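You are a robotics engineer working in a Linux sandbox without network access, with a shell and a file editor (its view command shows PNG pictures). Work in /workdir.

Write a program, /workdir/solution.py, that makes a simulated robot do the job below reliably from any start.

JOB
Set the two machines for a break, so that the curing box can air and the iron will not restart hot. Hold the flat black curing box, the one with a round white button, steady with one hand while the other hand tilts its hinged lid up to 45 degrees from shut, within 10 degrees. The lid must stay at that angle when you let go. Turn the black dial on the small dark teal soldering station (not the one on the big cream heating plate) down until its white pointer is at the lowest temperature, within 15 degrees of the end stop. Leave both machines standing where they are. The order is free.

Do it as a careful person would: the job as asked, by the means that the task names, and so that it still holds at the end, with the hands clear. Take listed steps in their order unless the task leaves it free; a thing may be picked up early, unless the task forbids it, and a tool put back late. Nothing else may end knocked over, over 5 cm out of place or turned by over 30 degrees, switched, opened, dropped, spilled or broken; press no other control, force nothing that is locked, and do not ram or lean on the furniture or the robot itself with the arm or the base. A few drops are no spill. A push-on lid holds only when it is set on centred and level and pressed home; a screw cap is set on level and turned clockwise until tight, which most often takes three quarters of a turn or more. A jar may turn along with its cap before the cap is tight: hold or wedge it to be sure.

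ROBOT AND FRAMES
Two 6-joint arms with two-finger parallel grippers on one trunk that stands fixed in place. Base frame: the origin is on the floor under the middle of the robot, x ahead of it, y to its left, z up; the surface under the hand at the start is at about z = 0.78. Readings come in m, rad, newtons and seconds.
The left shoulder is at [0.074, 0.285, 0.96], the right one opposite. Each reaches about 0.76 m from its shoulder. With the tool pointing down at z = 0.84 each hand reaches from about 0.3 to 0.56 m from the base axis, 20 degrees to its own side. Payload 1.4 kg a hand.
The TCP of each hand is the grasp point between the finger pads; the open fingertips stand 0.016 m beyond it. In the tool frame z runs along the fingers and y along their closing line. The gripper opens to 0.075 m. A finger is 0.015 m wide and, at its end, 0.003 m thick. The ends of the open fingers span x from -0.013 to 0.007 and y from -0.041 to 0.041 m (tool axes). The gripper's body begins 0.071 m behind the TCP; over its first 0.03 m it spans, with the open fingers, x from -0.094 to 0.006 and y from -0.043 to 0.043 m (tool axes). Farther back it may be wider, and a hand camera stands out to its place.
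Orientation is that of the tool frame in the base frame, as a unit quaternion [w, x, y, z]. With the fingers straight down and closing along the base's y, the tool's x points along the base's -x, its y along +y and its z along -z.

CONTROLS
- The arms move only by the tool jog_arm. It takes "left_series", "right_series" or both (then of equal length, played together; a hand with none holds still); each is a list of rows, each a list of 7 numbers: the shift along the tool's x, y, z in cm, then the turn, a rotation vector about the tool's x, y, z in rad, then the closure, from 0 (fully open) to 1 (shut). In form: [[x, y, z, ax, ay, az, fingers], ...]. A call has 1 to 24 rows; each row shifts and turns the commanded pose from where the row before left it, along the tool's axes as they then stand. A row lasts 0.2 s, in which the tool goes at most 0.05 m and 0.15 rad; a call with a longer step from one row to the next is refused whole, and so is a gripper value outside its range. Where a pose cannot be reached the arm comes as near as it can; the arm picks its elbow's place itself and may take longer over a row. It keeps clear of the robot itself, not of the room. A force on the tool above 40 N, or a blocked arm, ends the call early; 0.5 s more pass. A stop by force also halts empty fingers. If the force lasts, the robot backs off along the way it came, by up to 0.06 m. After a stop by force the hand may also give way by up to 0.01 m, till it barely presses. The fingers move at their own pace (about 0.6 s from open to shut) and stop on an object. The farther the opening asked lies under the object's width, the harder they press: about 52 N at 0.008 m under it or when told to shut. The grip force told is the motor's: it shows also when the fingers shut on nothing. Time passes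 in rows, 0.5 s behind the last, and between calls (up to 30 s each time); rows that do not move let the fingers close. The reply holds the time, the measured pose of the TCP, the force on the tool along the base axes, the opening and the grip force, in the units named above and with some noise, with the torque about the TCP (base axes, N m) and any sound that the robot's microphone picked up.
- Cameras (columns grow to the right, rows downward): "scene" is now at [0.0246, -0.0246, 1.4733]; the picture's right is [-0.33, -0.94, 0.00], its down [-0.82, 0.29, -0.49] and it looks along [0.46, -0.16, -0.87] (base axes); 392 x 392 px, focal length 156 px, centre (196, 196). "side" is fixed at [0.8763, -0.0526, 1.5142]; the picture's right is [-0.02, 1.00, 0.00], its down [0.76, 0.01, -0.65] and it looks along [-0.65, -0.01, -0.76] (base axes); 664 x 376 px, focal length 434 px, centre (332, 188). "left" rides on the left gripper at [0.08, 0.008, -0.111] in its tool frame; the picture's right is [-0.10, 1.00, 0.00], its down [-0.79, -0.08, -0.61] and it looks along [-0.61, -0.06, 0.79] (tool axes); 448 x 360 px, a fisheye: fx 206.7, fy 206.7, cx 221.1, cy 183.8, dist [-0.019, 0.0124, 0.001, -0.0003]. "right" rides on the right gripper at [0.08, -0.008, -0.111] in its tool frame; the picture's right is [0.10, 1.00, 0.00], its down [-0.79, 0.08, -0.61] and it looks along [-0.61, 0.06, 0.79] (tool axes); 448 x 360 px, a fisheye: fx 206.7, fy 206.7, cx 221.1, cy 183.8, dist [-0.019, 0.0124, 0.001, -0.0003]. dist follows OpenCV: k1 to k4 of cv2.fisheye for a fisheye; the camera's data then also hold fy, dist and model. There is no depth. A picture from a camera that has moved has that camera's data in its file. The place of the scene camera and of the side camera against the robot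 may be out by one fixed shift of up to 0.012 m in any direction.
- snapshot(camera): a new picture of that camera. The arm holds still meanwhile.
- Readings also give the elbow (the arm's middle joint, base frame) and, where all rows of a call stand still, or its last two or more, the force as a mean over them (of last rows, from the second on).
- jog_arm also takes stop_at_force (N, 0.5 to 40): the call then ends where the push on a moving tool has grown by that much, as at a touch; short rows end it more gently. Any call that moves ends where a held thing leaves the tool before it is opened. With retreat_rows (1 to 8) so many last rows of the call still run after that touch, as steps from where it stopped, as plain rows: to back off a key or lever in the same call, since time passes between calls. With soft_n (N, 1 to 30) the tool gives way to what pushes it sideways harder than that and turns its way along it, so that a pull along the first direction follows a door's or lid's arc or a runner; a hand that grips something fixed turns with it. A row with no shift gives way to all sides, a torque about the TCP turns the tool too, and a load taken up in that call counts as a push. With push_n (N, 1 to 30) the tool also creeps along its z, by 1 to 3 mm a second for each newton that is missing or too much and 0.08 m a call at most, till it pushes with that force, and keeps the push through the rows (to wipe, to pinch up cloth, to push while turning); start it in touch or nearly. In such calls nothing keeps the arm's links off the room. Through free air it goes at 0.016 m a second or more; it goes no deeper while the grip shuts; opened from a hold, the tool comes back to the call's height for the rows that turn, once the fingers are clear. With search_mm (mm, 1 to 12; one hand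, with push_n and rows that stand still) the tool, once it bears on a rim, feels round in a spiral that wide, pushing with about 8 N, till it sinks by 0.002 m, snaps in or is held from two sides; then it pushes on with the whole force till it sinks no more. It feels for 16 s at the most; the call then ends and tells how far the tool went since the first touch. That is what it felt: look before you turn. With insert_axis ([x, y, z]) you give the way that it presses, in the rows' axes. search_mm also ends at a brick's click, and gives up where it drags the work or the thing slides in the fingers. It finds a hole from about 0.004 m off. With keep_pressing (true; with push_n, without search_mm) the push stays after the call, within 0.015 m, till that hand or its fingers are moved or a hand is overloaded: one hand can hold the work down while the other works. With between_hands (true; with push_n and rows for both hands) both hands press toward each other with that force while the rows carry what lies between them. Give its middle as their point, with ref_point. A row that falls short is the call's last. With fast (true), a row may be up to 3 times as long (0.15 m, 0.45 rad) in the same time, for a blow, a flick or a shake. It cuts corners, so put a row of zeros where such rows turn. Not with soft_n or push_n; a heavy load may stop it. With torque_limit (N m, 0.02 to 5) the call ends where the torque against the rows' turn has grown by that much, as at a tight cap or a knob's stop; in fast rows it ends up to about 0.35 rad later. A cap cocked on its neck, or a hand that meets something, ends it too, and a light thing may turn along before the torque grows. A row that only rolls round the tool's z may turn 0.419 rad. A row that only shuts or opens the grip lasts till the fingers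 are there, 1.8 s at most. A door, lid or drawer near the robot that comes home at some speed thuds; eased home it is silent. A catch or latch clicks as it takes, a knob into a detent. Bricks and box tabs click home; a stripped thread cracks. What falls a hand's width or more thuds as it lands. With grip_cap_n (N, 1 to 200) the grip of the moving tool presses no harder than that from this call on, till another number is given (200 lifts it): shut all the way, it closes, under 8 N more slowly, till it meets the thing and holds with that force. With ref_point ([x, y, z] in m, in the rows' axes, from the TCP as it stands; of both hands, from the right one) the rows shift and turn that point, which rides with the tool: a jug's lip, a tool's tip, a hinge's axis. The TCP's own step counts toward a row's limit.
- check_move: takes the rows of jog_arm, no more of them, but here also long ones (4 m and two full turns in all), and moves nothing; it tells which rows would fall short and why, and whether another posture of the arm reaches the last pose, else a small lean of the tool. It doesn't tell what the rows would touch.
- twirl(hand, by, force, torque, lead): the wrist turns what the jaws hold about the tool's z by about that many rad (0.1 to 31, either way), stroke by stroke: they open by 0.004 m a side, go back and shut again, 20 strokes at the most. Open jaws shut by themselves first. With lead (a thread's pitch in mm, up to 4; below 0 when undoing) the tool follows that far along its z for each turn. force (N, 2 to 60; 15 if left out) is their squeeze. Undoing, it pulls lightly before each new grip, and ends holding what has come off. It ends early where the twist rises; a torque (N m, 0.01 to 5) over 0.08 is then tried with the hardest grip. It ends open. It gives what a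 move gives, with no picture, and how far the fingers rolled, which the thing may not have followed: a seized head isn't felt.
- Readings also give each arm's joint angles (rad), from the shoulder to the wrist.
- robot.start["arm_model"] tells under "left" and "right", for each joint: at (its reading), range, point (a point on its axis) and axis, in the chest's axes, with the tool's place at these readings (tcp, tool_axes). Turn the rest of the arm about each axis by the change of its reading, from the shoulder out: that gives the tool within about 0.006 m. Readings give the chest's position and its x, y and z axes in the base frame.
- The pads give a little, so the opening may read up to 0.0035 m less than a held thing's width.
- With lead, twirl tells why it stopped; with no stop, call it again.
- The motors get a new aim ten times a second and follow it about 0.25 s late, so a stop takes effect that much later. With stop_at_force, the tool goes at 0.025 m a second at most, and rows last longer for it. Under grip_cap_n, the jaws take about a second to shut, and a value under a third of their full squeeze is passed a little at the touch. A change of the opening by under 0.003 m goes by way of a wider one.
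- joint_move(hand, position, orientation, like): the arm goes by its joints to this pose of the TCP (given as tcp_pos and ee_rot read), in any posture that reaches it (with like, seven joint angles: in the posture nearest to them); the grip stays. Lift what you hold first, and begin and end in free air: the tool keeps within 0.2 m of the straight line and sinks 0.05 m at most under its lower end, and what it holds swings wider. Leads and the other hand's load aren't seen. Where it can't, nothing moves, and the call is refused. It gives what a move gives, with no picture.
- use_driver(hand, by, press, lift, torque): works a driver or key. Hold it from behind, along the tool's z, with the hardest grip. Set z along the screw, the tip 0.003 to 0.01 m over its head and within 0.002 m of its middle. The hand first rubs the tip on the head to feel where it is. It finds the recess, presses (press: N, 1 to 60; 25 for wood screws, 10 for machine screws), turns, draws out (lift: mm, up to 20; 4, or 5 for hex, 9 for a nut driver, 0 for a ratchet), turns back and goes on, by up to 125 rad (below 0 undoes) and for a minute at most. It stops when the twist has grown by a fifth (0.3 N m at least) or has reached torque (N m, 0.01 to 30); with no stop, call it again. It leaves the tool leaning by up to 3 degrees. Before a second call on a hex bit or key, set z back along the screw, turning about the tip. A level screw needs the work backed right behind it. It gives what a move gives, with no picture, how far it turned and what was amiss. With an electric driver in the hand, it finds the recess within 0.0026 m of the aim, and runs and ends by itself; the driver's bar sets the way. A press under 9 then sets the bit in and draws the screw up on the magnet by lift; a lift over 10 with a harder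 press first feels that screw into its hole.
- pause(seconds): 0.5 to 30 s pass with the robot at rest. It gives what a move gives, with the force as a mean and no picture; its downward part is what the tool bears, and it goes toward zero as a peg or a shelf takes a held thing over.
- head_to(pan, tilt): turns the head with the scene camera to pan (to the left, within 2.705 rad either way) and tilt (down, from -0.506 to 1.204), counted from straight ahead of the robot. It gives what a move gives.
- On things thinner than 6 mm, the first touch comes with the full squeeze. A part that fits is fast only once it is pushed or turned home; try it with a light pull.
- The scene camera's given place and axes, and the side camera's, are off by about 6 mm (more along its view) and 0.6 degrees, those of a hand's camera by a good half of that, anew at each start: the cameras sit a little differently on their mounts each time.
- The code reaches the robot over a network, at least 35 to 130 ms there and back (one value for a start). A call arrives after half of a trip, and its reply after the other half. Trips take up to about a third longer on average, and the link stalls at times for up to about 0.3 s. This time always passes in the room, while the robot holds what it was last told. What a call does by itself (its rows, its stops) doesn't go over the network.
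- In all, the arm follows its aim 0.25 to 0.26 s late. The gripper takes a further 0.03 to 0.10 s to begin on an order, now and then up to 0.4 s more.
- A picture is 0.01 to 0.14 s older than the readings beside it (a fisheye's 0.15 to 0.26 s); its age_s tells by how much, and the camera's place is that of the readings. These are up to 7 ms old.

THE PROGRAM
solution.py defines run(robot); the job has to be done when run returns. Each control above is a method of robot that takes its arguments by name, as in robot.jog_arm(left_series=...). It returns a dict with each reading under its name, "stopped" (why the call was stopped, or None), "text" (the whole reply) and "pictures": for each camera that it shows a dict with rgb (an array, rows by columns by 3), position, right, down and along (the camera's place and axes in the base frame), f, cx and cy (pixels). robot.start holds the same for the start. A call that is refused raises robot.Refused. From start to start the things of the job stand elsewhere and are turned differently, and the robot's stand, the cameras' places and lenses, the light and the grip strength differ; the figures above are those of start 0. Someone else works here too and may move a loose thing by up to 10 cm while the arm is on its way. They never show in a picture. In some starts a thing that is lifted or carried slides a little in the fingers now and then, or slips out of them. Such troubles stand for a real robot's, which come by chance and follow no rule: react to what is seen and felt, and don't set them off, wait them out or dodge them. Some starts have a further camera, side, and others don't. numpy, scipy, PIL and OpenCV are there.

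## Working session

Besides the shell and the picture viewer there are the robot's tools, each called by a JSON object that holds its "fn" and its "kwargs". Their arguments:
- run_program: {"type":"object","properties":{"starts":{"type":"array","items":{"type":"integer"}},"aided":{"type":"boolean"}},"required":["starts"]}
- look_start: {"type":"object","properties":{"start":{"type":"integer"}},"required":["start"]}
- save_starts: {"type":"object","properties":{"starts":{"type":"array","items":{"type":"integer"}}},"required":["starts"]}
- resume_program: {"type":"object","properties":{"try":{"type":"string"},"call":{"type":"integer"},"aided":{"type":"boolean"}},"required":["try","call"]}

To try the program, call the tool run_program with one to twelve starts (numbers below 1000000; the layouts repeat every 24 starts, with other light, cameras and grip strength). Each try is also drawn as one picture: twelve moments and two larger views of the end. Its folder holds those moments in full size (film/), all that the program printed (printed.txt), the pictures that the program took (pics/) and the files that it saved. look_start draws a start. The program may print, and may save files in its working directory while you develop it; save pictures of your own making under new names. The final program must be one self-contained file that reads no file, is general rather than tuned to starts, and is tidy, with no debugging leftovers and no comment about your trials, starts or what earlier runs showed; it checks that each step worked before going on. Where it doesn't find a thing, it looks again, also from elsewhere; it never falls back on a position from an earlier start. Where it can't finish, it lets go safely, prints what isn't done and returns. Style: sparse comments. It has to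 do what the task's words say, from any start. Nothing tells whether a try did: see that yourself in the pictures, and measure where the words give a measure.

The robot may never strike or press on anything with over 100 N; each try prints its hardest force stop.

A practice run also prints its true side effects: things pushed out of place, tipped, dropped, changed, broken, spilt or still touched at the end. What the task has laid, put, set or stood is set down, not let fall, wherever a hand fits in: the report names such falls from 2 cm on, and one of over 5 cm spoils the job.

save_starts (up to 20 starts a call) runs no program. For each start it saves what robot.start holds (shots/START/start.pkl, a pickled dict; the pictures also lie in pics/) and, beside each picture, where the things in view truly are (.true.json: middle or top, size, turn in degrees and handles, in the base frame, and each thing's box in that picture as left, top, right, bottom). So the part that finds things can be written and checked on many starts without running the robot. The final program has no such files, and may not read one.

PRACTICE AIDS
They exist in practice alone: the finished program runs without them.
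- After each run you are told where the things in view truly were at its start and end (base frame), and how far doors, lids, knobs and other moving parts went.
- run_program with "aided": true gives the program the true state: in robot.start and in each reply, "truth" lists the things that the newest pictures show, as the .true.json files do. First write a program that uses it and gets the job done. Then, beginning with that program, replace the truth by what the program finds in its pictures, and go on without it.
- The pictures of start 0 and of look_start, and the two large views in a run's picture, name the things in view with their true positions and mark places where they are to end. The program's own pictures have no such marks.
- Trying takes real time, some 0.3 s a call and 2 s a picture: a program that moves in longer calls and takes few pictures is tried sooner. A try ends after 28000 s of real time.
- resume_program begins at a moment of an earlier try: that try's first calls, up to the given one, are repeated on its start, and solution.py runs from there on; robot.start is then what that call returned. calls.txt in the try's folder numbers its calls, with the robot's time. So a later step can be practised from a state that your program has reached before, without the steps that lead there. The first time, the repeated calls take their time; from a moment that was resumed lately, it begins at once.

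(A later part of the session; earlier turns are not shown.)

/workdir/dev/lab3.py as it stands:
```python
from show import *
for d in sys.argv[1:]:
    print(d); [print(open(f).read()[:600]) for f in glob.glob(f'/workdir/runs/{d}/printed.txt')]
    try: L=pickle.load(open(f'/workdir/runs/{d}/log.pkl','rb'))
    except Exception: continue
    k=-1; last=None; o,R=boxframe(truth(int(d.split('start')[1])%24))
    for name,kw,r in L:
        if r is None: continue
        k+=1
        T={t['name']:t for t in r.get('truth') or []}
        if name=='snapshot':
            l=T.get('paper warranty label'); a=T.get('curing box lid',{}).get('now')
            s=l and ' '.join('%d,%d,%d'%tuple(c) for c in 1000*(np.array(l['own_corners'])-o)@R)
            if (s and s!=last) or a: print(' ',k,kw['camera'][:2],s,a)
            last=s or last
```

{"fn": "run_program", "kwargs": {"starts": [109,96,87], "aided": true}}

```text
start 109: the program ran to its end; ended at 169 s after 133 calls; force stops 0; side effects: warranty tag on the floor; picture: runs/032_start109/film.png
truly, at the start (base frame, m): UV curing box middle [0.357, 0.335, 0.799], turned -87.0 degrees; curing box lid middle [0.355, 0.352, 0.819], turned to -0.0 degrees (shut 0.0, open 100.0); temperature dial middle [0.305, 0.492, 0.839], turned to 70.0 degrees (shut 0.0, open 240.0); paper warranty label middle [0.294, 0.322, 0.781], its own corners [[0.307, 0.34, 0.782], [0.301, 0.3, 0.781], [0.282, 0.303, 0.781], [0.287, 0.343, 0.782]], 100% lying open; soldering iron cord middle [0.299, 0.335, 0.785]; spare part pack middle [0.239, 0.371, 0.782], turned 45.0 degrees; curing box button middle [0.343, 0.271, 0.815], slid to -0.0 (shut 0.0, open 0.002); small black phone middle [0.16, 0.279, 0.784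], turned -42.0 degrees; flat file middle [0.155, 0.358, 0.788], turned -39.0 degrees; wide rubber offcut middle [0.139, 0.34, 0.785], turned 45.0 degrees; red precision screwdriver middle [0.181, 0.377, 0.793], turned -52.0 degrees; right mat lid middle [0.217, 0.412, 0.787], turned to -0.0 degrees (shut 0.0, open 130.0); middle mat lid middle [0.193, 0.439, 0.787], turned to -0.0 degrees (shut 0.0, open 130.0); SIM card holder middle [0.165, 0.432, 0.783], turned -57.0 degrees; soldering station switch middle [0.335, 0.45, 0.83], turned to -12.0 degrees (shut -12.0, open 12.0); small lithium cell middle [0.124, 0.428, 0.789], turned -95.0 degrees
truly, at the end (base frame, m): UV curing box middle [0.358, 0.334, 0.799], turned -87.0 degrees; curing box lid middle [0.37, 0.353, 0.852], turned to 45.3 degrees (shut 0.0, open 100.0); temperature dial middle [0.305, 0.492, 0.839], turned to 0.0 degrees (shut 0.0, open 240.0); curing box button middle [0.343, 0.271, 0.815], slid to -0.0 (shut 0.0, open 0.002); fan rotor middle [0.506, 0.25, 0.847], turned to -0.0 degrees (shut 0.0, open 360.0); fume fan middle [0.495, 0.24, 0.842], turned -45.0 degrees; soldering iron cord middle [0.299, 0.335, 0.785]; fume fan switch middle [0.503, 0.198, 0.796], turned to -12.0 degrees (shut -12.0, open 12.0); curing box cord middle [0.463, 0.358, 0.792]; soldering station switch middle [0.335, 0.45, 0.83], turned to -12.0 degrees (shut -12.0, open 12.0); motors drawer middle [0.515, -0.407, 0.844], slid to 0.0 (shut 0.0, open 0.11); spare part pack middle [0.239, 0.371, 0.782], turned 45.0 degrees; earbuds drawer middle [0.437, -0.484, 0.844], slid to 0.0 (shut 0.0, open 0.11); small black phone middle [0.16, 0.279, 0.784], turned -42.0 degrees; soldering station cord middle [0.428,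 0.454, 0.799]; heating plate switch middle [0.488, -0.053, 0.827], turned to -12.0 degrees (shut -12.0, open 12.0)
truly, parts that move: curing box lid turns from 0 (shut) to 100 (open) degrees: -0 at the start, -0 to 45.4 on the way, 45.3 at the end; temperature dial turns from 0 (shut) to 240 (open) degrees: 70 at the start, -0 to 70 on the way, 0 at the end; curing box button slides from 0 (shut) to 2 (open) mm: -0 at the start, -0 to -0 on the way, -0 at the end; right mat lid turns from 0 (shut) to 130 (open) degrees: -0 at the start, -0 to -0 on the way, -0 at the end; middle mat lid turns from 0 (shut) to 130 (open) degrees: -0 at the start, -0 to -0 on the way, -0 at the end; soldering station switch turns from -12 (shut) to 12 (open) degrees: -12 at the start, -12 to -12 on the way, -12 at the end; fan rotor turns from 0 (shut) to 360 (open) degrees: -0 at the start, -0 to -0 on the way, -0 at the end; earbuds drawer slides from 0 (shut) to 110 (open) mm: 0 at the start, 0 to 0 on the way, 0 at the end

start 96: the program ran to its end; ended at 179 s after 122 calls; force stops 0; side effects: none; picture: runs/032_start96/film.png
truly, at the start (base frame, m): UV curing box middle [0.544, -0.119, 0.799], turned -101.0 degrees; curing box lid middle [0.546, -0.101, 0.819], turned to -0.0 degrees (shut 0.0, open 100.0); temperature dial middle [0.614, 0.033, 0.839], turned to 70.0 degrees (shut 0.0, open 240.0); soldering iron middle [0.321, 0.103, 0.795], turned -101.0 degrees; small black phone middle [0.361, -0.013, 0.784], turned -86.0 degrees; wide rubber offcut middle [0.39, 0.046, 0.785], turned 0.0 degrees; flat file middle [0.412, 0.048, 0.789], turned -83.0 degrees; tin heat shield middle [0.392, 0.123, 0.788], turned -90.0 degrees; tweezers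 arm middle [0.411, 0.123, 0.793], turned to -0.0 degrees (shut 0.0, open 5.0); curved tweezers middle [0.413, 0.132, 0.792], turned -55.0 degrees; red soldering pad middle [0.372, 0.17, 0.785], turned -92.0 degrees; red precision screwdriver middle [0.448, 0.043, 0.793], turned -97.0 degrees; paper warranty label middle [0.443, -0.008, 0.781], its own corners [[0.424, 0.003, 0.78], [0.445, -0.03, 0.78], [0.462, -0.02, 0.78], [0.441, 0.014, 0.78]], 100% lying open; small lithium cell middle [0.441, 0.119, 0.79], turned -140.0 degrees; blue phone mainboard middle [0.325, 0.22, 0.79], turned -73.0 degrees; heating plate dial middle [0.355, -0.415, 0.836], turned to 0.0 degrees (shut 0.0, open 240.0)
truly, at the end (base frame, m): UV curing box middle [0.545, -0.119, 0.799], turned -102.0 degrees; curing box lid middle [0.561, -0.104, 0.852], turned to 44.5 degrees (shut 0.0, open 100.0); temperature dial middle [0.614, 0.033, 0.839], turned to 3.0 degrees (shut 0.0, open 240.0); blue phone mainboard middle [0.325, 0.22, 0.79], turned -73.0 degrees; heating plate dial middle [0.355, -0.415, 0.836], turned to 0.0 degrees (shut 0.0, open 240.0); scorched rubber block middle [0.409, 0.295, 0.787], turned 0.0 degrees; red soldering pad middle [0.372, 0.17, 0.785], turned -92.0 degrees; long rubber block middle [0.417, 0.325, 0.787], turned 0.0 degrees; silicone work mat middle [0.414, 0.184, 0.784], turned -92.0 degrees; white earbud middle [0.47, 0.219, 0.791], turned -102.0 degrees; charging board middle [0.353, 0.364, 0.781], turned -28.0 degrees; plastic pry stick middle [0.477, 0.193, 0.79], turned -28.0 degrees; tweezers arm middle [0.411, 0.123, 0.793], turned to -0.0 degrees (shut 0.0, open 5.0); tin heat shield middle [0.392, 0.123, 0.788], turned -90.0 degrees; curved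 tweezers middle [0.413, 0.132, 0.792], turned -55.0 degrees; curing box button middle [0.514, -0.176, 0.815], slid to -0.0 (shut 0.0, open 0.002)
truly, parts that move: curing box lid turns from 0 (shut) to 100 (open) degrees: -0 at the start, -0 to 44.6 on the way, 44.5 at the end; temperature dial turns from 0 (shut) to 240 (open) degrees: 70 at the start, 3 to 70 on the way, 3 at the end; tweezers arm turns from 0 (shut) to 5 (open) degrees: -0 at the start, -0 to -0 on the way, -0 at the end; heating plate dial turns from 0 (shut) to 240 (open) degrees: 0 at the start, 0 to 0 on the way, 0 at the end; curing box button slides from 0 (shut) to 2 (open) mm: -0 at the start, -0 to -0 on the way, -0 at the end; earbud case lid turns from 0 (shut) to 105 (open) degrees: -0 at the start, -0 to -0 on the way, -0 at the end; heating plate switch turns from -12 (shut) to 12 (open) degrees: -12 at the start, -12 to -12 on the way, -12 at the end; soldering station switch turns from -12 (shut) to 12 (open) degrees: -12 at the start, -12 to -12 on the way, -12 at the end

start 87: the program ran to its end; ended at 204 s after 152 calls; force stops 0; side effects: none; picture: runs/032_start87/film.png
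truly, at the start (base frame, m): UV curing box middle [0.363, -0.148, 0.795], turned -21.0 degrees; curing box lid middle [0.346, -0.143, 0.815], turned to -0.0 degrees (shut 0.0, open 100.0); temperature dial middle [0.564, 0.033, 0.839], turned to 70.0 degrees (shut 0.0, open 240.0); heating plate dial middle [0.305, -0.415, 0.836], turned to 0.0 degrees (shut 0.0, open 240.0); soldering iron middle [0.271, 0.103, 0.795], turned -101.0 degrees; small black phone middle [0.311, -0.013, 0.784], turned -86.0 degrees; wide rubber offcut middle [0.34, 0.046, 0.785], turned 0.0 degrees; flat file middle [0.362, 0.048, 0.789], turned -83.0 degrees; heating plate switch middle [0.307, -0.482, 0.827], turned to -12.0 degrees (shut -12.0, open 12.0); screen heating plate middle [0.4, -0.44, 0.806], turned -90.0 degrees; red precision screwdriver middle [0.398, 0.043, 0.793], turned -97.0 degrees; tin heat shield middle [0.342, 0.123, 0.788], turned -90.0 degrees; tweezers arm middle [0.361, 0.123, 0.793], turned to -0.0 degrees (shut 0.0, open 5.0); curing box button middle [0.415, -0.187, 0.811], slid to -0.0 (shut 0.0, open 0.002); curved tweezers middle [0.363, 0.132, 0.792], turned -55.0 degrees; paper warranty label middle [0.414, -0.026, 0.783], its own corners [[0.395, -0.014, 0.784], [0.414, -0.049, 0.78], [0.432, -0.039, 0.781], [0.413, -0.004, 0.784]], 100% lying open
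truly, at the end (base frame, m): UV curing box middle [0.363, -0.148, 0.795], turned -21.0 degrees; curing box lid middle [0.35, -0.13, 0.848], turned to 44.2 degrees (shut 0.0, open 100.0); temperature dial middle [0.564, 0.033, 0.839], turned to 0.5 degrees (shut 0.0, open 240.0); curing box button middle [0.415, -0.187, 0.811], slid to -0.0 (shut 0.0, open 0.002); scorched rubber block middle [0.359, 0.295, 0.787], turned 0.0 degrees; white earbud middle [0.42, 0.219, 0.791], turned -102.0 degrees; long rubber block middle [0.367, 0.325, 0.787], turned 0.0 degrees; blue phone mainboard middle [0.275, 0.22, 0.79], turned -73.0 degrees; silicone work mat middle [0.364, 0.184, 0.784], turned -92.0 degrees; plastic pry stick middle [0.427, 0.193, 0.79], turned -28.0 degrees; heating plate dial middle [0.305, -0.415, 0.836], turned to 0.0 degrees (shut 0.0, open 240.0); red soldering pad middle [0.322, 0.17, 0.785], turned -92.0 degrees; fan rotor middle [0.535, -0.28, 0.847], turned to -0.0 degrees (shut 0.0, open 360.0); opened neckband module middle [0.428, 0.166, 0.791], turned -57.0 degrees; large shield can middle [0.455, 0.259, 0.784], turned -75.0 degrees; square lithium cell middle [0.453, 0.218, 0.785], turned -70.0 degrees
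truly, parts that move: curing box lid turns from 0 (shut) to 100 (open) degrees: -0 at the start, -0 to 44.3 on the way, 44.2 at the end; temperature dial turns from 0 (shut) to 240 (open) degrees: 70 at the start, 0.5 to 70 on the way, 0.5 at the end; heating plate dial turns from 0 (shut) to 240 (open) degrees: 0 at the start, 0 to 0 on the way, 0 at the end; heating plate switch turns from -12 (shut) to 12 (open) degrees: -12 at the start, -12 to -12 on the way, -12 at the end; tweezers arm turns from 0 (shut) to 5 (open) degrees: -0 at the start, -0 to -0 on the way, -0 at the end; curing box button slides from 0 (shut) to 2 (open) mm: -0 at the start, -0 to -0 on the way, -0 at the end; left mat lid turns from 0 (shut) to 130 (open) degrees: -0 at the start, -0 to -0 on the way, -0 at the end; earbud case lid turns from 0 (shut) to 105 (open) degrees: -0 at the start, -0 to -0 on the way, -0 at the end
```

```bash
cd /workdir/dev; for s in 109 96 87; do echo == $s; grep -E "detect|SETBACK|plan_lid" ../runs/032_start$s/dbg.txt | sed 's/array//; s/  */ /g' | cut -c1-110 | head -30; done; python lab3.py 032_start109
```

```text
== 109
 detect 1.5s ('curing box', ([0.36 , 0.241, 0.828]), 58, 0.39)
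 detect 1.7s ('curing box', ([0.365, 0.345, 0.803]), -85, 0.6)
 detect 0.4s ('soldering station', ([0.438, 0.03 , 0.857]), -44, 0.26)
 detect 0.6s ('soldering station', ([0.316, 0.508, 0.813]), -46, 0.44)
 detect 0.3s ('fume fan', ([0.508, 0.249, 0.785]), -45, 0.7)
 detect 0.4s ('fume fan', ([0.512, 0.26 , 0.769]), -47, 0.63)
 detect 2.0s ('curing box', ([0.361, 0.35 , 0.803]), -87, 0.74)
 detect 0.6s ('curing box', ([ 0.439, -0.061, 0.804]), 41, 0.38)
 detect 0.5s ('soldering station', ([0.306, 0.509, 0.821]), -45, 0.83)
 detect 0.0s None
 detect 0.3s ('fume fan', ([0.499, 0.252, 0.777]), -43, 0.59)
 detect 0.0s None
 plan_lid 12.5s ['right', ([2.684, 0.788, 0.921, 0.062, 0.008]), array([ 1.265, 0.798, -1.688, -0.011])]
== 96
 detect 1.8s ('curing box', ([ 0.553, -0.132, 0.802]), -102, 0.58)
 detect 1.8s ('curing box', ([ 0.562, -0.106, 0.82 ]), -103, 0.56)
 detect 0.6s ('soldering station', ([0.61 , 0.033, 0.827]), -91, 0.55)
 detect 1.0s ('soldering station', ([0.624, 0.041, 0.85 ]), -91, 0.49)
 detect 0.4s ('fume fan', ([ 0.581, -0.307, 0.779]), -89, 0.54)
 detect 0.5s ('fume fan', ([ 0.59 , -0.271, 0.788]), -91, 0.73)
 detect 1.7s ('curing box', ([0.512, 0.226, 0.851]), 176, 0.29)
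 detect 1.5s ('curing box', ([ 0.569, -0.127, 0.81 ]), -102, 0.6)
 detect 0.7s ('soldering station', ([0.601, 0.044, 0.83 ]), -92, 0.55)
 detect 0.6s ('soldering station', ([0.631, 0.017, 0.834]), -91, 0.51)
 detect 0.5s ('fume fan', ([ 0.65 , -0.058, 0.808]), 179, 0.35)
 detect 0.4s ('fume fan', ([ 0.606, -0.288, 0.778]), -90, 0.69)
 detect 1.6s ('curing box', ([ 0.546, -0.127, 0.812]), -102, 0.46)
 detect 1.9s ('curing box', ([ 0.546, -0.126, 0.813]), -102, 0.45)
 plan_lid 13.1s ['right', ([ 2.772, 0.855, -0.842, 0.065, 0.012]), array([ 1.173, 0.946, 1.305, -0.007])]
== 87
 detect 1.7s ('curing box', ([ 0.37 , -0.156, 0.801]), -22, 0.76)
 detect 1.7s ('curing box', ([ 0.373, -0.146, 0.807]), -17, 0.71)
 detect 0.7s ('soldering station', ([0.573, 0.029, 0.833]), -91, 0.73)
 detect 0.4s ('soldering station', ([0.563, 0.044, 0.831]), -87, 0.57)
 detect 0.6s ('fume fan', ([ 0.532, -0.301, 0.783]), -91, 0.72)
 detect 0.3s ('fume fan', ([ 0.542, -0.274, 0.788]), -88, 0.68)
 detect 1.7s ('curing box', ([0.327, 0.331, 0.86 ]), -19, 0.36)
 detect 1.6s ('curing box', ([ 0.56 , -0.253, 0.767]), 32, 0.27)
 detect 0.6s ('soldering station', ([0.561, 0.04 , 0.81 ]), -91, 0.78)
 detect 0.5s ('soldering station', ([ 0.525, -0.329, 0.826]), -177, 0.18)
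 detect 0.3s ('fume fan', ([0.434, 0.108, 0.795]), -153, 0.37)
 detect 0.3s ('fume fan', ([ 0.527, -0.277, 0.777]), -87, 0.59)
 detect 1.9s ('curing box', ([0.328, 0.288, 0.842]), -5, 0.31)
 detect 1.7s ('curing box', ([ 0.622, -0.357, 0.8 ]), -28, 0.25)
 detect 1.0s ('soldering station', ([0.558, 0.042, 0.812]), -92, 0.76)
 detect 0.6s ('soldering station', ([ 0.309, -0.424, 0.866]), -87, 0.2)
 detect 0.5s ('fume fan', ([0.435, 0.107, 0.791]), -155, 0.36)
 detect 0.4s ('fume fan', ([ 0.527, -0.277, 0.776]), -86, 0.59)
 detect 1.8s ('curing box', ([ 0.371, -0.158, 0.804]), -22, 0.7)
 detect 2.2s ('curing box', ([0.361, 0.148, 0.805]), -1, 0.26)
 detect 0.9s ('soldering station', ([0.576, 0.026, 0.832]), -90, 0.8)
 detect 0.5s ('soldering station', ([0.568, 0.041, 0.833]), -87, 0.64)
 detect 0.6s ('fume fan', ([ 0.525, -0.29 , 0.795]), -89, 0.67)
 detect 0.3s ('fume fan', ([0.357, 0.054, 0.831]), 15, 0.27)
 plan_lid 12.5s ['left', ([-1.342, 0.729, 0.077, 0.065, 0.027]), array([1.491, 0.919, 1.512, 0.011])]
 detect 0.5s ('curing box', ([ 0.252, -0.229, 0.815]), 92, 0.31)
032_start109

  8 le -7,-49,-32 31,-57,-33 27,-76,-33 -11,-69,-32 -0.0
  108 le None 14.4
  111 le None 34.2
  114 le None 41.3
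  117 le None 45.2
  131 le None 45.3
```

```bash
cd /workdir; cat src/[a-e]_*.py > solution.py; cp solution.py dev/keep/v033.py; python -c "import solution"; awk 'length>120' solution.py | wc -l; grep -nE "open\(|pickle|truth|dbg|print\(" solution.py; python - <<'E'
import ast,collections
t=ast.parse(open('/workdir/solution.py').read())
used=collections.Counter([n.id for n in ast.walk(t) if isinstance(n,ast.Name) and isinstance(n.ctx,ast.Load)]+[n.attr for n in ast.walk(t) if isinstance(n,ast.Attribute)])
defs={n.name for n in ast.walk(t) if isinstance(n,(ast.FunctionDef,ast.ClassDef))}|{n.id for n in ast.walk(t) if isinstance(n,ast.Name) and isinstance(n.ctx,ast.Store)}
print([d for d in defs if not used[d]])
E
```

```text
0
1300:            print(f"Not done: {step}, because {reason}.")
['__init__', '__matmul__', '_']
```

{"fn": "run_program", "kwargs": {"starts": [102,103,104,105,106,107,108,110,111,112,113,114]}}

```text
start 102: the program ran to its end; ended at 162 s after 115 calls; force stops 0; side effects: none; picture: runs/033_start102/film.png
truly, at the start (base frame, m): UV curing box middle [0.534, -0.103, 0.799], turned -170.0 degrees; curing box lid middle [0.551, -0.099, 0.819], turned to -0.0 degrees (shut 0.0, open 100.0); temperature dial middle [0.614, 0.033, 0.839], turned to 70.0 degrees (shut 0.0, open 240.0); soldering iron middle [0.321, 0.103, 0.795], turned -101.0 degrees; small black phone middle [0.361, -0.013, 0.784], turned -86.0 degrees; wide rubber offcut middle [0.39, 0.046, 0.785], turned 0.0 degrees; heating plate dial middle [0.355, -0.415, 0.836], turned to 0.0 degrees (shut 0.0, open 240.0); flat file middle [0.412, 0.048, 0.789], turned -83.0 degrees; tin heat shield middle [0.392, 0.123, 0.788], turned -90.0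 degrees; tweezers arm middle [0.411, 0.123, 0.793], turned to -0.0 degrees (shut 0.0, open 5.0); curved tweezers middle [0.413, 0.132, 0.792], turned -55.0 degrees; red soldering pad middle [0.372, 0.17, 0.785], turned -92.0 degrees; red precision screwdriver middle [0.448, 0.043, 0.793], turned -97.0 degrees; small lithium cell middle [0.441, 0.119, 0.79], turned -140.0 degrees; curing box button middle [0.469, -0.096, 0.814], slid to -0.0 (shut 0.0, open 0.002); blue phone mainboard middle [0.325, 0.22, 0.79], turned -73.0 degrees
truly, at the end (base frame, m): UV curing box middle [0.534, -0.103, 0.799], turned -170.0 degrees; curing box lid middle [0.553, -0.114, 0.854], turned to 46.7 degrees (shut 0.0, open 100.0); temperature dial middle [0.614, 0.033, 0.839], turned to 4.2 degrees (shut 0.0, open 240.0); blue phone mainboard middle [0.325, 0.22, 0.79], turned -73.0 degrees; scorched rubber block middle [0.409, 0.295, 0.787], turned 0.0 degrees; red soldering pad middle [0.372, 0.17, 0.785], turned -92.0 degrees; long rubber block middle [0.417, 0.325, 0.787], turned 0.0 degrees; heating plate dial middle [0.355, -0.415, 0.836], turned to 0.0 degrees (shut 0.0, open 240.0); silicone work mat middle [0.414, 0.184, 0.784], turned -92.0 degrees; white earbud middle [0.47, 0.219, 0.791], turned -102.0 degrees; charging board middle [0.353, 0.364, 0.781], turned -28.0 degrees; plastic pry stick middle [0.477, 0.193, 0.79], turned -28.0 degrees; tin heat shield middle [0.392, 0.123, 0.788], turned -90.0 degrees; tweezers arm middle [0.411, 0.123, 0.793], turned to -0.0 degrees (shut 0.0, open 5.0); curved tweezers middle [0.413, 0.132, 0.792], turned -55.0 degrees; opened neckband module middle [0.478, 0.166, 0.791], turned -57.0 degrees
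truly, parts that move: curing box lid turns from 0 (shut) to 100 (open) degrees: -0 at the start, -0 to 46.7 on the way, 46.7 at the end; temperature dial turns from 0 (shut) to 240 (open) degrees: 70 at the start, 4.2 to 70 on the way, 4.2 at the end; heating plate dial turns from 0 (shut) to 240 (open) degrees: 0 at the start, 0 to 0 on the way, 0 at the end; tweezers arm turns from 0 (shut) to 5 (open) degrees: -0 at the start, -0 to -0 on the way, -0 at the end; curing box button slides from 0 (shut) to 2 (open) mm: -0 at the start, -0 to -0 on the way, -0 at the end; soldering station switch turns from -12 (shut) to 12 (open) degrees: -12 at the start, -12 to -12 on the way, -12 at the end; right mat lid turns from 0 (shut) to 130 (open) degrees: -0 at the start, -0 to -0 on the way, -0 at the end; middle mat lid turns from 0 (shut) to 130 (open) degrees: -0 at the start, -0 to -0 on the way, -0 at the end

start 103: the program ran to its end; ended at 204 s after 169 calls; force stops 0; side effects: none; picture: runs/033_start103/film.png
truly, at the start (base frame, m): UV curing box middle [0.489, -0.019, 0.799], turned -106.0 degrees; curing box lid middle [0.493, -0.002, 0.819], turned to -0.0 degrees (shut 0.0, open 100.0); temperature dial middle [0.564, 0.133, 0.839], turned to 70.0 degrees (shut 0.0, open 240.0); small black phone middle [0.311, 0.087, 0.784], turned -86.0 degrees; soldering iron middle [0.271, 0.203, 0.795], turned -101.0 degrees; wide rubber offcut middle [0.34, 0.146, 0.785], turned 0.0 degrees; heating plate dial middle [0.305, -0.315, 0.836], turned to 0.0 degrees (shut 0.0, open 240.0); flat file middle [0.362, 0.148, 0.789], turned -83.0 degrees; curing box button middle [0.454, -0.075, 0.814], slid to -0.0 (shut 0.0, open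 0.002); red precision screwdriver middle [0.398, 0.143, 0.793], turned -97.0 degrees; tin heat shield middle [0.342, 0.223, 0.788], turned -90.0 degrees; paper warranty label middle [0.414, 0.074, 0.783], its own corners [[0.396, 0.087, 0.784], [0.414, 0.051, 0.78], [0.432, 0.061, 0.781], [0.413, 0.096, 0.784]], 100% lying open; tweezers arm middle [0.362, 0.223, 0.793], turned to -0.0 degrees (shut 0.0, open 5.0); curved tweezers middle [0.363, 0.232, 0.792], turned -55.0 degrees; spare part pack middle [0.431, 0.095, 0.782], turned 0.0 degrees; small lithium cell middle [0.391, 0.219, 0.79], turned -140.0 degrees
truly, at the end (base frame, m): UV curing box middle [0.488, -0.02, 0.799], turned -106.0 degrees; curing box lid middle [0.507, -0.007, 0.853], turned to 47.3 degrees (shut 0.0, open 100.0); temperature dial middle [0.563, 0.133, 0.839], turned to 0.0 degrees (shut 0.0, open 240.0); heating plate dial middle [0.305, -0.315, 0.836], turned to 0.0 degrees (shut 0.0, open 240.0); tweezers arm middle [0.362, 0.223, 0.793], turned to -0.0 degrees (shut 0.0, open 5.0); curved tweezers middle [0.363, 0.232, 0.792], turned -55.0 degrees; tin heat shield middle [0.342, 0.223, 0.788], turned -90.0 degrees; small lithium cell middle [0.391, 0.219, 0.79], turned -140.0 degrees; opened neckband module middle [0.428, 0.266, 0.791], turned -57.0 degrees; red soldering pad middle [0.322, 0.27, 0.785], turned -92.0 degrees; heating plate switch middle [0.308, -0.382, 0.827], turned to -12.0 degrees (shut -12.0, open 12.0); screen heating plate middle [0.4, -0.34, 0.806], turned -90.0 degrees; silicone work mat middle [0.365, 0.284, 0.784], turned -92.0 degrees; plastic pry stick middle [0.427, 0.293, 0.79], turned -28.0 degrees; red precision screwdriver middle [0.398, 0.143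, 0.793], turned -97.0 degrees; white earbud middle [0.42, 0.319, 0.791], turned -102.0 degrees
truly, parts that move: curing box lid turns from 0 (shut) to 100 (open) degrees: -0 at the start, -0 to 47.4 on the way, 47.3 at the end; temperature dial turns from 0 (shut) to 240 (open) degrees: 70 at the start, -0 to 70 on the way, 0 at the end; heating plate dial turns from 0 (shut) to 240 (open) degrees: 0 at the start, 0 to 0 on the way, 0 at the end; curing box button slides from 0 (shut) to 2 (open) mm: -0 at the start, -0 to -0 on the way, -0 at the end; tweezers arm turns from 0 (shut) to 5 (open) degrees: -0 at the start, -0 to -0 on the way, -0 at the end; fan rotor turns from 0 (shut) to 360 (open) degrees: -0 at the start, -0 to -0 on the way, -0 at the end; right mat lid turns from 0 (shut) to 130 (open) degrees: -0 at the start, -0 to -0 on the way, -0 at the end; middle mat lid turns from 0 (shut) to 130 (open) degrees: -0 at the start, -0 to -0 on the way, -0 at the end

start 104: the program ran to its end; ended at 162 s after 121 calls; force stops 0; side effects: none; picture: runs/033_start104/film.png
truly, at the start (base frame, m): UV curing box middle [0.544, -0.07, 0.799], turned -98.0 degrees; curing box lid middle [0.545, -0.052, 0.819], turned to -0.0 degrees (shut 0.0, open 100.0); temperature dial middle [0.614, 0.083, 0.839], turned to 70.0 degrees (shut 0.0, open 240.0); heating plate dial middle [0.355, -0.365, 0.836], turned to 0.0 degrees (shut 0.0, open 240.0); soldering iron middle [0.321, 0.153, 0.795], turned -101.0 degrees; small black phone middle [0.361, 0.037, 0.784], turned -86.0 degrees; wide rubber offcut middle [0.39, 0.096, 0.785], turned 0.0 degrees; flat file middle [0.412, 0.098, 0.789], turned -83.0 degrees; heating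 plate switch middle [0.357, -0.432, 0.827], turned to -12.0 degrees (shut -12.0, open 12.0); tin heat shield middle [0.392, 0.173, 0.788], turned -90.0 degrees; tweezers arm middle [0.411, 0.173, 0.793], turned to -0.0 degrees (shut 0.0, open 5.0); curved tweezers middle [0.413, 0.182, 0.792], turned -55.0 degrees; red precision screwdriver middle [0.448, 0.093, 0.793], turned -97.0 degrees; screen heating plate middle [0.45, -0.39, 0.806], turned -90.0 degrees; red soldering pad middle [0.372, 0.22, 0.785], turned -92.0 degrees; small lithium cell middle [0.441, 0.169, 0.79], turned -140.0 degrees
truly, at the end (base frame, m): UV curing box middle [0.544, -0.07, 0.799], turned -98.0 degrees; curing box lid middle [0.561, -0.055, 0.854], turned to 48.1 degrees (shut 0.0, open 100.0); temperature dial middle [0.614, 0.083, 0.839], turned to 5.3 degrees (shut 0.0, open 240.0); heating plate dial middle [0.355, -0.365, 0.836], turned to 0.0 degrees (shut 0.0, open 240.0); blue phone mainboard middle [0.325, 0.27, 0.79], turned -73.0 degrees; red soldering pad middle [0.372, 0.22, 0.785], turned -92.0 degrees; tweezers arm middle [0.411, 0.173, 0.793], turned to -0.0 degrees (shut 0.0, open 5.0); silicone work mat middle [0.415, 0.234, 0.784], turned -92.0 degrees; tin heat shield middle [0.392, 0.173, 0.788], turned -90.0 degrees; curved tweezers middle [0.413, 0.182, 0.792], turned -55.0 degrees; soldering iron middle [0.321, 0.153, 0.795], turned -101.0 degrees; scorched rubber block middle [0.409, 0.345, 0.787], turned 0.0 degrees; white earbud middle [0.47, 0.269, 0.791], turned -102.0 degrees; glue crumb middle [0.416, 0.158, 0.789], turned -90.0 degrees; heating plate switch middle [0.357, -0.432, 0.827], turned to -12.0 degrees (shut -12.0, open 12.0); opened neckband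 module middle [0.478, 0.216, 0.791], turned -57.0 degrees
truly, parts that move: curing box lid turns from 0 (shut) to 100 (open) degrees: -0 at the start, -0 to 48.2 on the way, 48.1 at the end; temperature dial turns from 0 (shut) to 240 (open) degrees: 70 at the start, 5.3 to 70.1 on the way, 5.3 at the end; heating plate dial turns from 0 (shut) to 240 (open) degrees: 0 at the start, 0 to 0 on the way, 0 at the end; heating plate switch turns from -12 (shut) to 12 (open) degrees: -12 at the start, -12 to -12 on the way, -12 at the end; tweezers arm turns from 0 (shut) to 5 (open) degrees: -0 at the start, -0 to -0 on the way, -0 at the end; curing box button slides from 0 (shut) to 2 (open) mm: -0 at the start, -0 to -0 on the way, -0 at the end; soldering station switch turns from -12 (shut) to 12 (open) degrees: -12 at the start, -12 to -12 on the way, -12 at the end; right mat lid turns from 0 (shut) to 130 (open) degrees: -0 at the start, -0 to -0 on the way, -0 at the end

start 105: the program ran to its end; ended at 150 s after 114 calls; force stops 0; side effects: none; picture: runs/033_start105/film.png
truly, at the start (base frame, m): UV curing box middle [0.483, -0.002, 0.799], turned -171.0 degrees; curing box lid middle [0.5, 0.002, 0.819], turned to -0.0 degrees (shut 0.0, open 100.0); temperature dial middle [0.564, 0.133, 0.839], turned to 70.0 degrees (shut 0.0, open 240.0); small black phone middle [0.311, 0.087, 0.784], turned -86.0 degrees; wide rubber offcut middle [0.34, 0.146, 0.785], turned 0.0 degrees; flat file middle [0.362, 0.148, 0.789], turned -83.0 degrees; heating plate dial middle [0.305, -0.315, 0.836], turned to 0.0 degrees (shut 0.0, open 240.0); soldering iron middle [0.271, 0.203, 0.795], turned -101.0 degrees; red precision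 screwdriver middle [0.398, 0.143, 0.793], turned -97.0 degrees; tweezers arm middle [0.362, 0.223, 0.793], turned to -0.0 degrees (shut 0.0, open 5.0); tin heat shield middle [0.342, 0.223, 0.788], turned -90.0 degrees; curved tweezers middle [0.363, 0.232, 0.792], turned -55.0 degrees; curing box button middle [0.418, 0.006, 0.814], slid to -0.0 (shut 0.0, open 0.002); paper warranty label middle [0.413, 0.072, 0.783], its own corners [[0.395, 0.086, 0.784], [0.412, 0.05, 0.78], [0.43, 0.059, 0.781], [0.413, 0.095, 0.784]], 100% lying open; small lithium cell middle [0.391, 0.219, 0.79], turned -140.0 degrees; spare part pack middle [0.431, 0.095, 0.782], turned 0.0 degrees
truly, at the end (base frame, m): UV curing box middle [0.483, -0.002, 0.799], turned -170.0 degrees; curing box lid middle [0.501, -0.012, 0.854], turned to 46.4 degrees (shut 0.0, open 100.0); temperature dial middle [0.564, 0.133, 0.839], turned to -0.0 degrees (shut 0.0, open 240.0); heating plate dial middle [0.305, -0.315, 0.836], turned to 0.0 degrees (shut 0.0, open 240.0); tweezers arm middle [0.362, 0.223, 0.793], turned to -0.0 degrees (shut 0.0, open 5.0); curved tweezers middle [0.363, 0.232, 0.792], turned -55.0 degrees; heating plate switch middle [0.308, -0.382, 0.827], turned to -12.0 degrees (shut -12.0, open 12.0); screen heating plate middle [0.4, -0.34, 0.806], turned -90.0 degrees; tin heat shield middle [0.342, 0.223, 0.788], turned -90.0 degrees; small lithium cell middle [0.391, 0.219, 0.79], turned -140.0 degrees; red soldering pad middle [0.322, 0.27, 0.785], turned -92.0 degrees; opened neckband module middle [0.428, 0.266, 0.791], turned -57.0 degrees; silicone work mat middle [0.365, 0.284, 0.784], turned -92.0 degrees; plastic pry stick middle [0.427, 0.293, 0.79], turned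 -28.0 degrees; white earbud middle [0.42, 0.319, 0.791], turned -102.0 degrees; red precision screwdriver middle [0.398, 0.143, 0.793], turned -97.0 degrees
truly, parts that move: curing box lid turns from 0 (shut) to 100 (open) degrees: -0 at the start, -0 to 46.5 on the way, 46.4 at the end; temperature dial turns from 0 (shut) to 240 (open) degrees: 70 at the start, -0 to 70 on the way, -0 at the end; heating plate dial turns from 0 (shut) to 240 (open) degrees: 0 at the start, 0 to 0 on the way, 0 at the end; tweezers arm turns from 0 (shut) to 5 (open) degrees: -0 at the start, -0 to -0 on the way, -0 at the end; curing box button slides from 0 (shut) to 2 (open) mm: -0 at the start, -0 to -0 on the way, -0 at the end; fan rotor turns from 0 (shut) to 360 (open) degrees: -0 at the start, -0 to -0 on the way, -0 at the end; fume fan switch turns from -12 (shut) to 12 (open) degrees: -12 at the start, -12 to -12 on the way, -12 at the end; right mat lid turns from 0 (shut) to 130 (open) degrees: -0 at the start, -0 to -0 on the way, -0 at the end

start 106: the program ran to its end; ended at 182 s after 128 calls; force stops 0; side effects: none; picture: runs/033_start106/film.png
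truly, at the start (base frame, m): UV curing box middle [0.403, -0.094, 0.795], turned -53.0 degrees; curing box lid middle [0.392, -0.081, 0.815], turned to -0.0 degrees (shut 0.0, open 100.0); temperature dial middle [0.614, 0.083, 0.839], turned to 70.0 degrees (shut 0.0, open 240.0); soldering iron middle [0.321, 0.153, 0.795], turned -101.0 degrees; small black phone middle [0.361, 0.037, 0.784], turned -86.0 degrees; heating plate dial middle [0.355, -0.365, 0.836], turned to 0.0 degrees (shut 0.0, open 240.0); wide rubber offcut middle [0.39, 0.096, 0.785], turned 0.0 degrees; flat file middle [0.412, 0.098, 0.789], turned -83.0 degrees; curing box button middle [0.427, -0.155, 0.811], slid to -0.0 (shut 0.0, open 0.002); tin heat shield middle [0.392, 0.173, 0.788], turned -90.0 degrees; tweezers arm middle [0.411, 0.173, 0.793], turned to -0.0 degrees (shut 0.0, open 5.0); red precision screwdriver middle [0.448, 0.093, 0.793], turned -97.0 degrees; curved tweezers middle [0.413, 0.182, 0.792], turned -55.0 degrees; red soldering pad middle [0.372, 0.22, 0.785], turned -92.0 degrees; heating plate switch middle [0.357, -0.432, 0.827], turned to -12.0 degrees (shut -12.0, open 12.0); small lithium cell middle [0.441, 0.169, 0.79], turned -140.0 degrees
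truly, at the end (base frame, m): UV curing box middle [0.403, -0.094, 0.795], turned -53.0 degrees; curing box lid middle [0.401, -0.073, 0.847], turned to 42.3 degrees (shut 0.0, open 100.0); temperature dial middle [0.614, 0.083, 0.839], turned to 3.0 degrees (shut 0.0, open 240.0); heating plate dial middle [0.355, -0.365, 0.836], turned to 0.0 degrees (shut 0.0, open 240.0); blue phone mainboard middle [0.325, 0.27, 0.79], turned -73.0 degrees; red soldering pad middle [0.372, 0.22, 0.785], turned -92.0 degrees; curing box button middle [0.427, -0.155, 0.811], slid to -0.0 (shut 0.0, open 0.002); silicone work mat middle [0.415, 0.234, 0.784], turned -92.0 degrees; tweezers arm middle [0.411, 0.173, 0.793], turned to -0.0 degrees (shut 0.0, open 5.0); tin heat shield middle [0.392, 0.173, 0.788], turned -90.0 degrees; curved tweezers middle [0.413, 0.182, 0.792], turned -55.0 degrees; scorched rubber block middle [0.409, 0.345, 0.787], turned 0.0 degrees; soldering iron middle [0.321, 0.153, 0.795], turned -101.0 degrees; white earbud middle [0.47, 0.269, 0.791], turned -102.0 degrees; opened neckband module middle [0.478, 0.216, 0.791], turned -57.0 degrees; small lithium cell middle [0.441, 0.169, 0.79], turned -140.0 degrees
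truly, parts that move: curing box lid turns from 0 (shut) to 100 (open) degrees: -0 at the start, -0 to 42.4 on the way, 42.3 at the end; temperature dial turns from 0 (shut) to 240 (open) degrees: 70 at the start, 3 to 70 on the way, 3 at the end; heating plate dial turns from 0 (shut) to 240 (open) degrees: 0 at the start, 0 to 0 on the way, 0 at the end; curing box button slides from 0 (shut) to 2 (open) mm: -0 at the start, -0 to -0 on the way, -0 at the end; tweezers arm turns from 0 (shut) to 5 (open) degrees: -0 at the start, -0 to -0 on the way, -0 at the end; heating plate switch turns from -12 (shut) to 12 (open) degrees: -12 at the start, -12 to -12 on the way, -12 at the end; soldering station switch turns from -12 (shut) to 12 (open) degrees: -12 at the start, -12 to -12 on the way, -12 at the end; right mat lid turns from 0 (shut) to 130 (open) degrees: -0 at the start, -0 to -0 on the way, -0 at the end

start 107: the program ran to its end; ended at 171 s after 124 calls; force stops 0; side effects: none; picture: runs/033_start107/film.png
truly, at the start (base frame, m): UV curing box middle [0.549, -0.069, 0.799], turned -67.0 degrees; curing box lid middle [0.541, -0.053, 0.819], turned to -0.0 degrees (shut 0.0, open 100.0); temperature dial middle [0.614, 0.083, 0.839], turned to 70.0 degrees (shut 0.0, open 240.0); heating plate dial middle [0.355, -0.365, 0.836], turned to 0.0 degrees (shut 0.0, open 240.0); soldering iron middle [0.321, 0.153, 0.795], turned -101.0 degrees; small black phone middle [0.361, 0.037, 0.784], turned -86.0 degrees; wide rubber offcut middle [0.39, 0.096, 0.785], turned 0.0 degrees; heating plate switch middle [0.357, -0.432, 0.827], turned to -12.0 degrees (shut -12.0, open 12.0); flat file middle [0.412, 0.098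, 0.789], turned -83.0 degrees; tin heat shield middle [0.392, 0.173, 0.788], turned -90.0 degrees; tweezers arm middle [0.411, 0.173, 0.793], turned to -0.0 degrees (shut 0.0, open 5.0); red precision screwdriver middle [0.448, 0.093, 0.793], turned -97.0 degrees; curved tweezers middle [0.413, 0.182, 0.792], turned -55.0 degrees; screen heating plate middle [0.45, -0.39, 0.806], turned -90.0 degrees; red soldering pad middle [0.372, 0.22, 0.785], turned -92.0 degrees; paper warranty label middle [0.459, 0.014, 0.781], its own corners [[0.441, 0.027, 0.78], [0.46, -0.008, 0.78], [0.477, 0.001, 0.78], [0.458, 0.036, 0.78]], 100% lying open
truly, at the end (base frame, m): UV curing box middle [0.55, -0.069, 0.799], turned -68.0 degrees; curing box lid middle [0.554, -0.048, 0.851], turned to 43.7 degrees (shut 0.0, open 100.0); temperature dial middle [0.614, 0.083, 0.839], turned to 5.3 degrees (shut 0.0, open 240.0); heating plate dial middle [0.355, -0.365, 0.836], turned to 0.0 degrees (shut 0.0, open 240.0); blue phone mainboard middle [0.325, 0.27, 0.79], turned -73.0 degrees; red soldering pad middle [0.372, 0.22, 0.785], turned -92.0 degrees; silicone work mat middle [0.415, 0.234, 0.784], turned -92.0 degrees; tweezers arm middle [0.411, 0.173, 0.793], turned to -0.0 degrees (shut 0.0, open 5.0); tin heat shield middle [0.392, 0.173, 0.788], turned -90.0 degrees; curved tweezers middle [0.413, 0.182, 0.792], turned -55.0 degrees; scorched rubber block middle [0.409, 0.345, 0.787], turned 0.0 degrees; white earbud middle [0.47, 0.269, 0.791], turned -102.0 degrees; soldering iron middle [0.321, 0.153, 0.795], turned -101.0 degrees; opened neckband module middle [0.478, 0.216, 0.791], turned -57.0 degrees; plastic pry stick middle [0.477, 0.243, 0.79], turned -28.0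 degrees; small lithium cell middle [0.441, 0.169, 0.79], turned -140.0 degrees
truly, parts that move: curing box lid turns from 0 (shut) to 100 (open) degrees: -0 at the start, -0 to 43.8 on the way, 43.7 at the end; temperature dial turns from 0 (shut) to 240 (open) degrees: 70 at the start, 5.3 to 70 on the way, 5.3 at the end; heating plate dial turns from 0 (shut) to 240 (open) degrees: 0 at the start, 0 to 0 on the way, 0 at the end; heating plate switch turns from -12 (shut) to 12 (open) degrees: -12 at the start, -12 to -12 on the way, -12 at the end; tweezers arm turns from 0 (shut) to 5 (open) degrees: -0 at the start, -0 to -0 on the way, -0 at the end; left mat lid turns from 0 (shut) to 130 (open) degrees: -0 at the start, -0 to -0 on the way, -0 at the end; soldering station switch turns from -12 (shut) to 12 (open) degrees: -12 at the start, -12 to -12 on the way, -12 at the end; right mat lid turns from 0 (shut) to 130 (open) degrees: -0 at the start, -0 to -0 on the way, -0 at the end

start 108: the program ran to its end; ended at 159 s after 112 calls; force stops 0; side effects: none; picture: runs/033_start108/film.png
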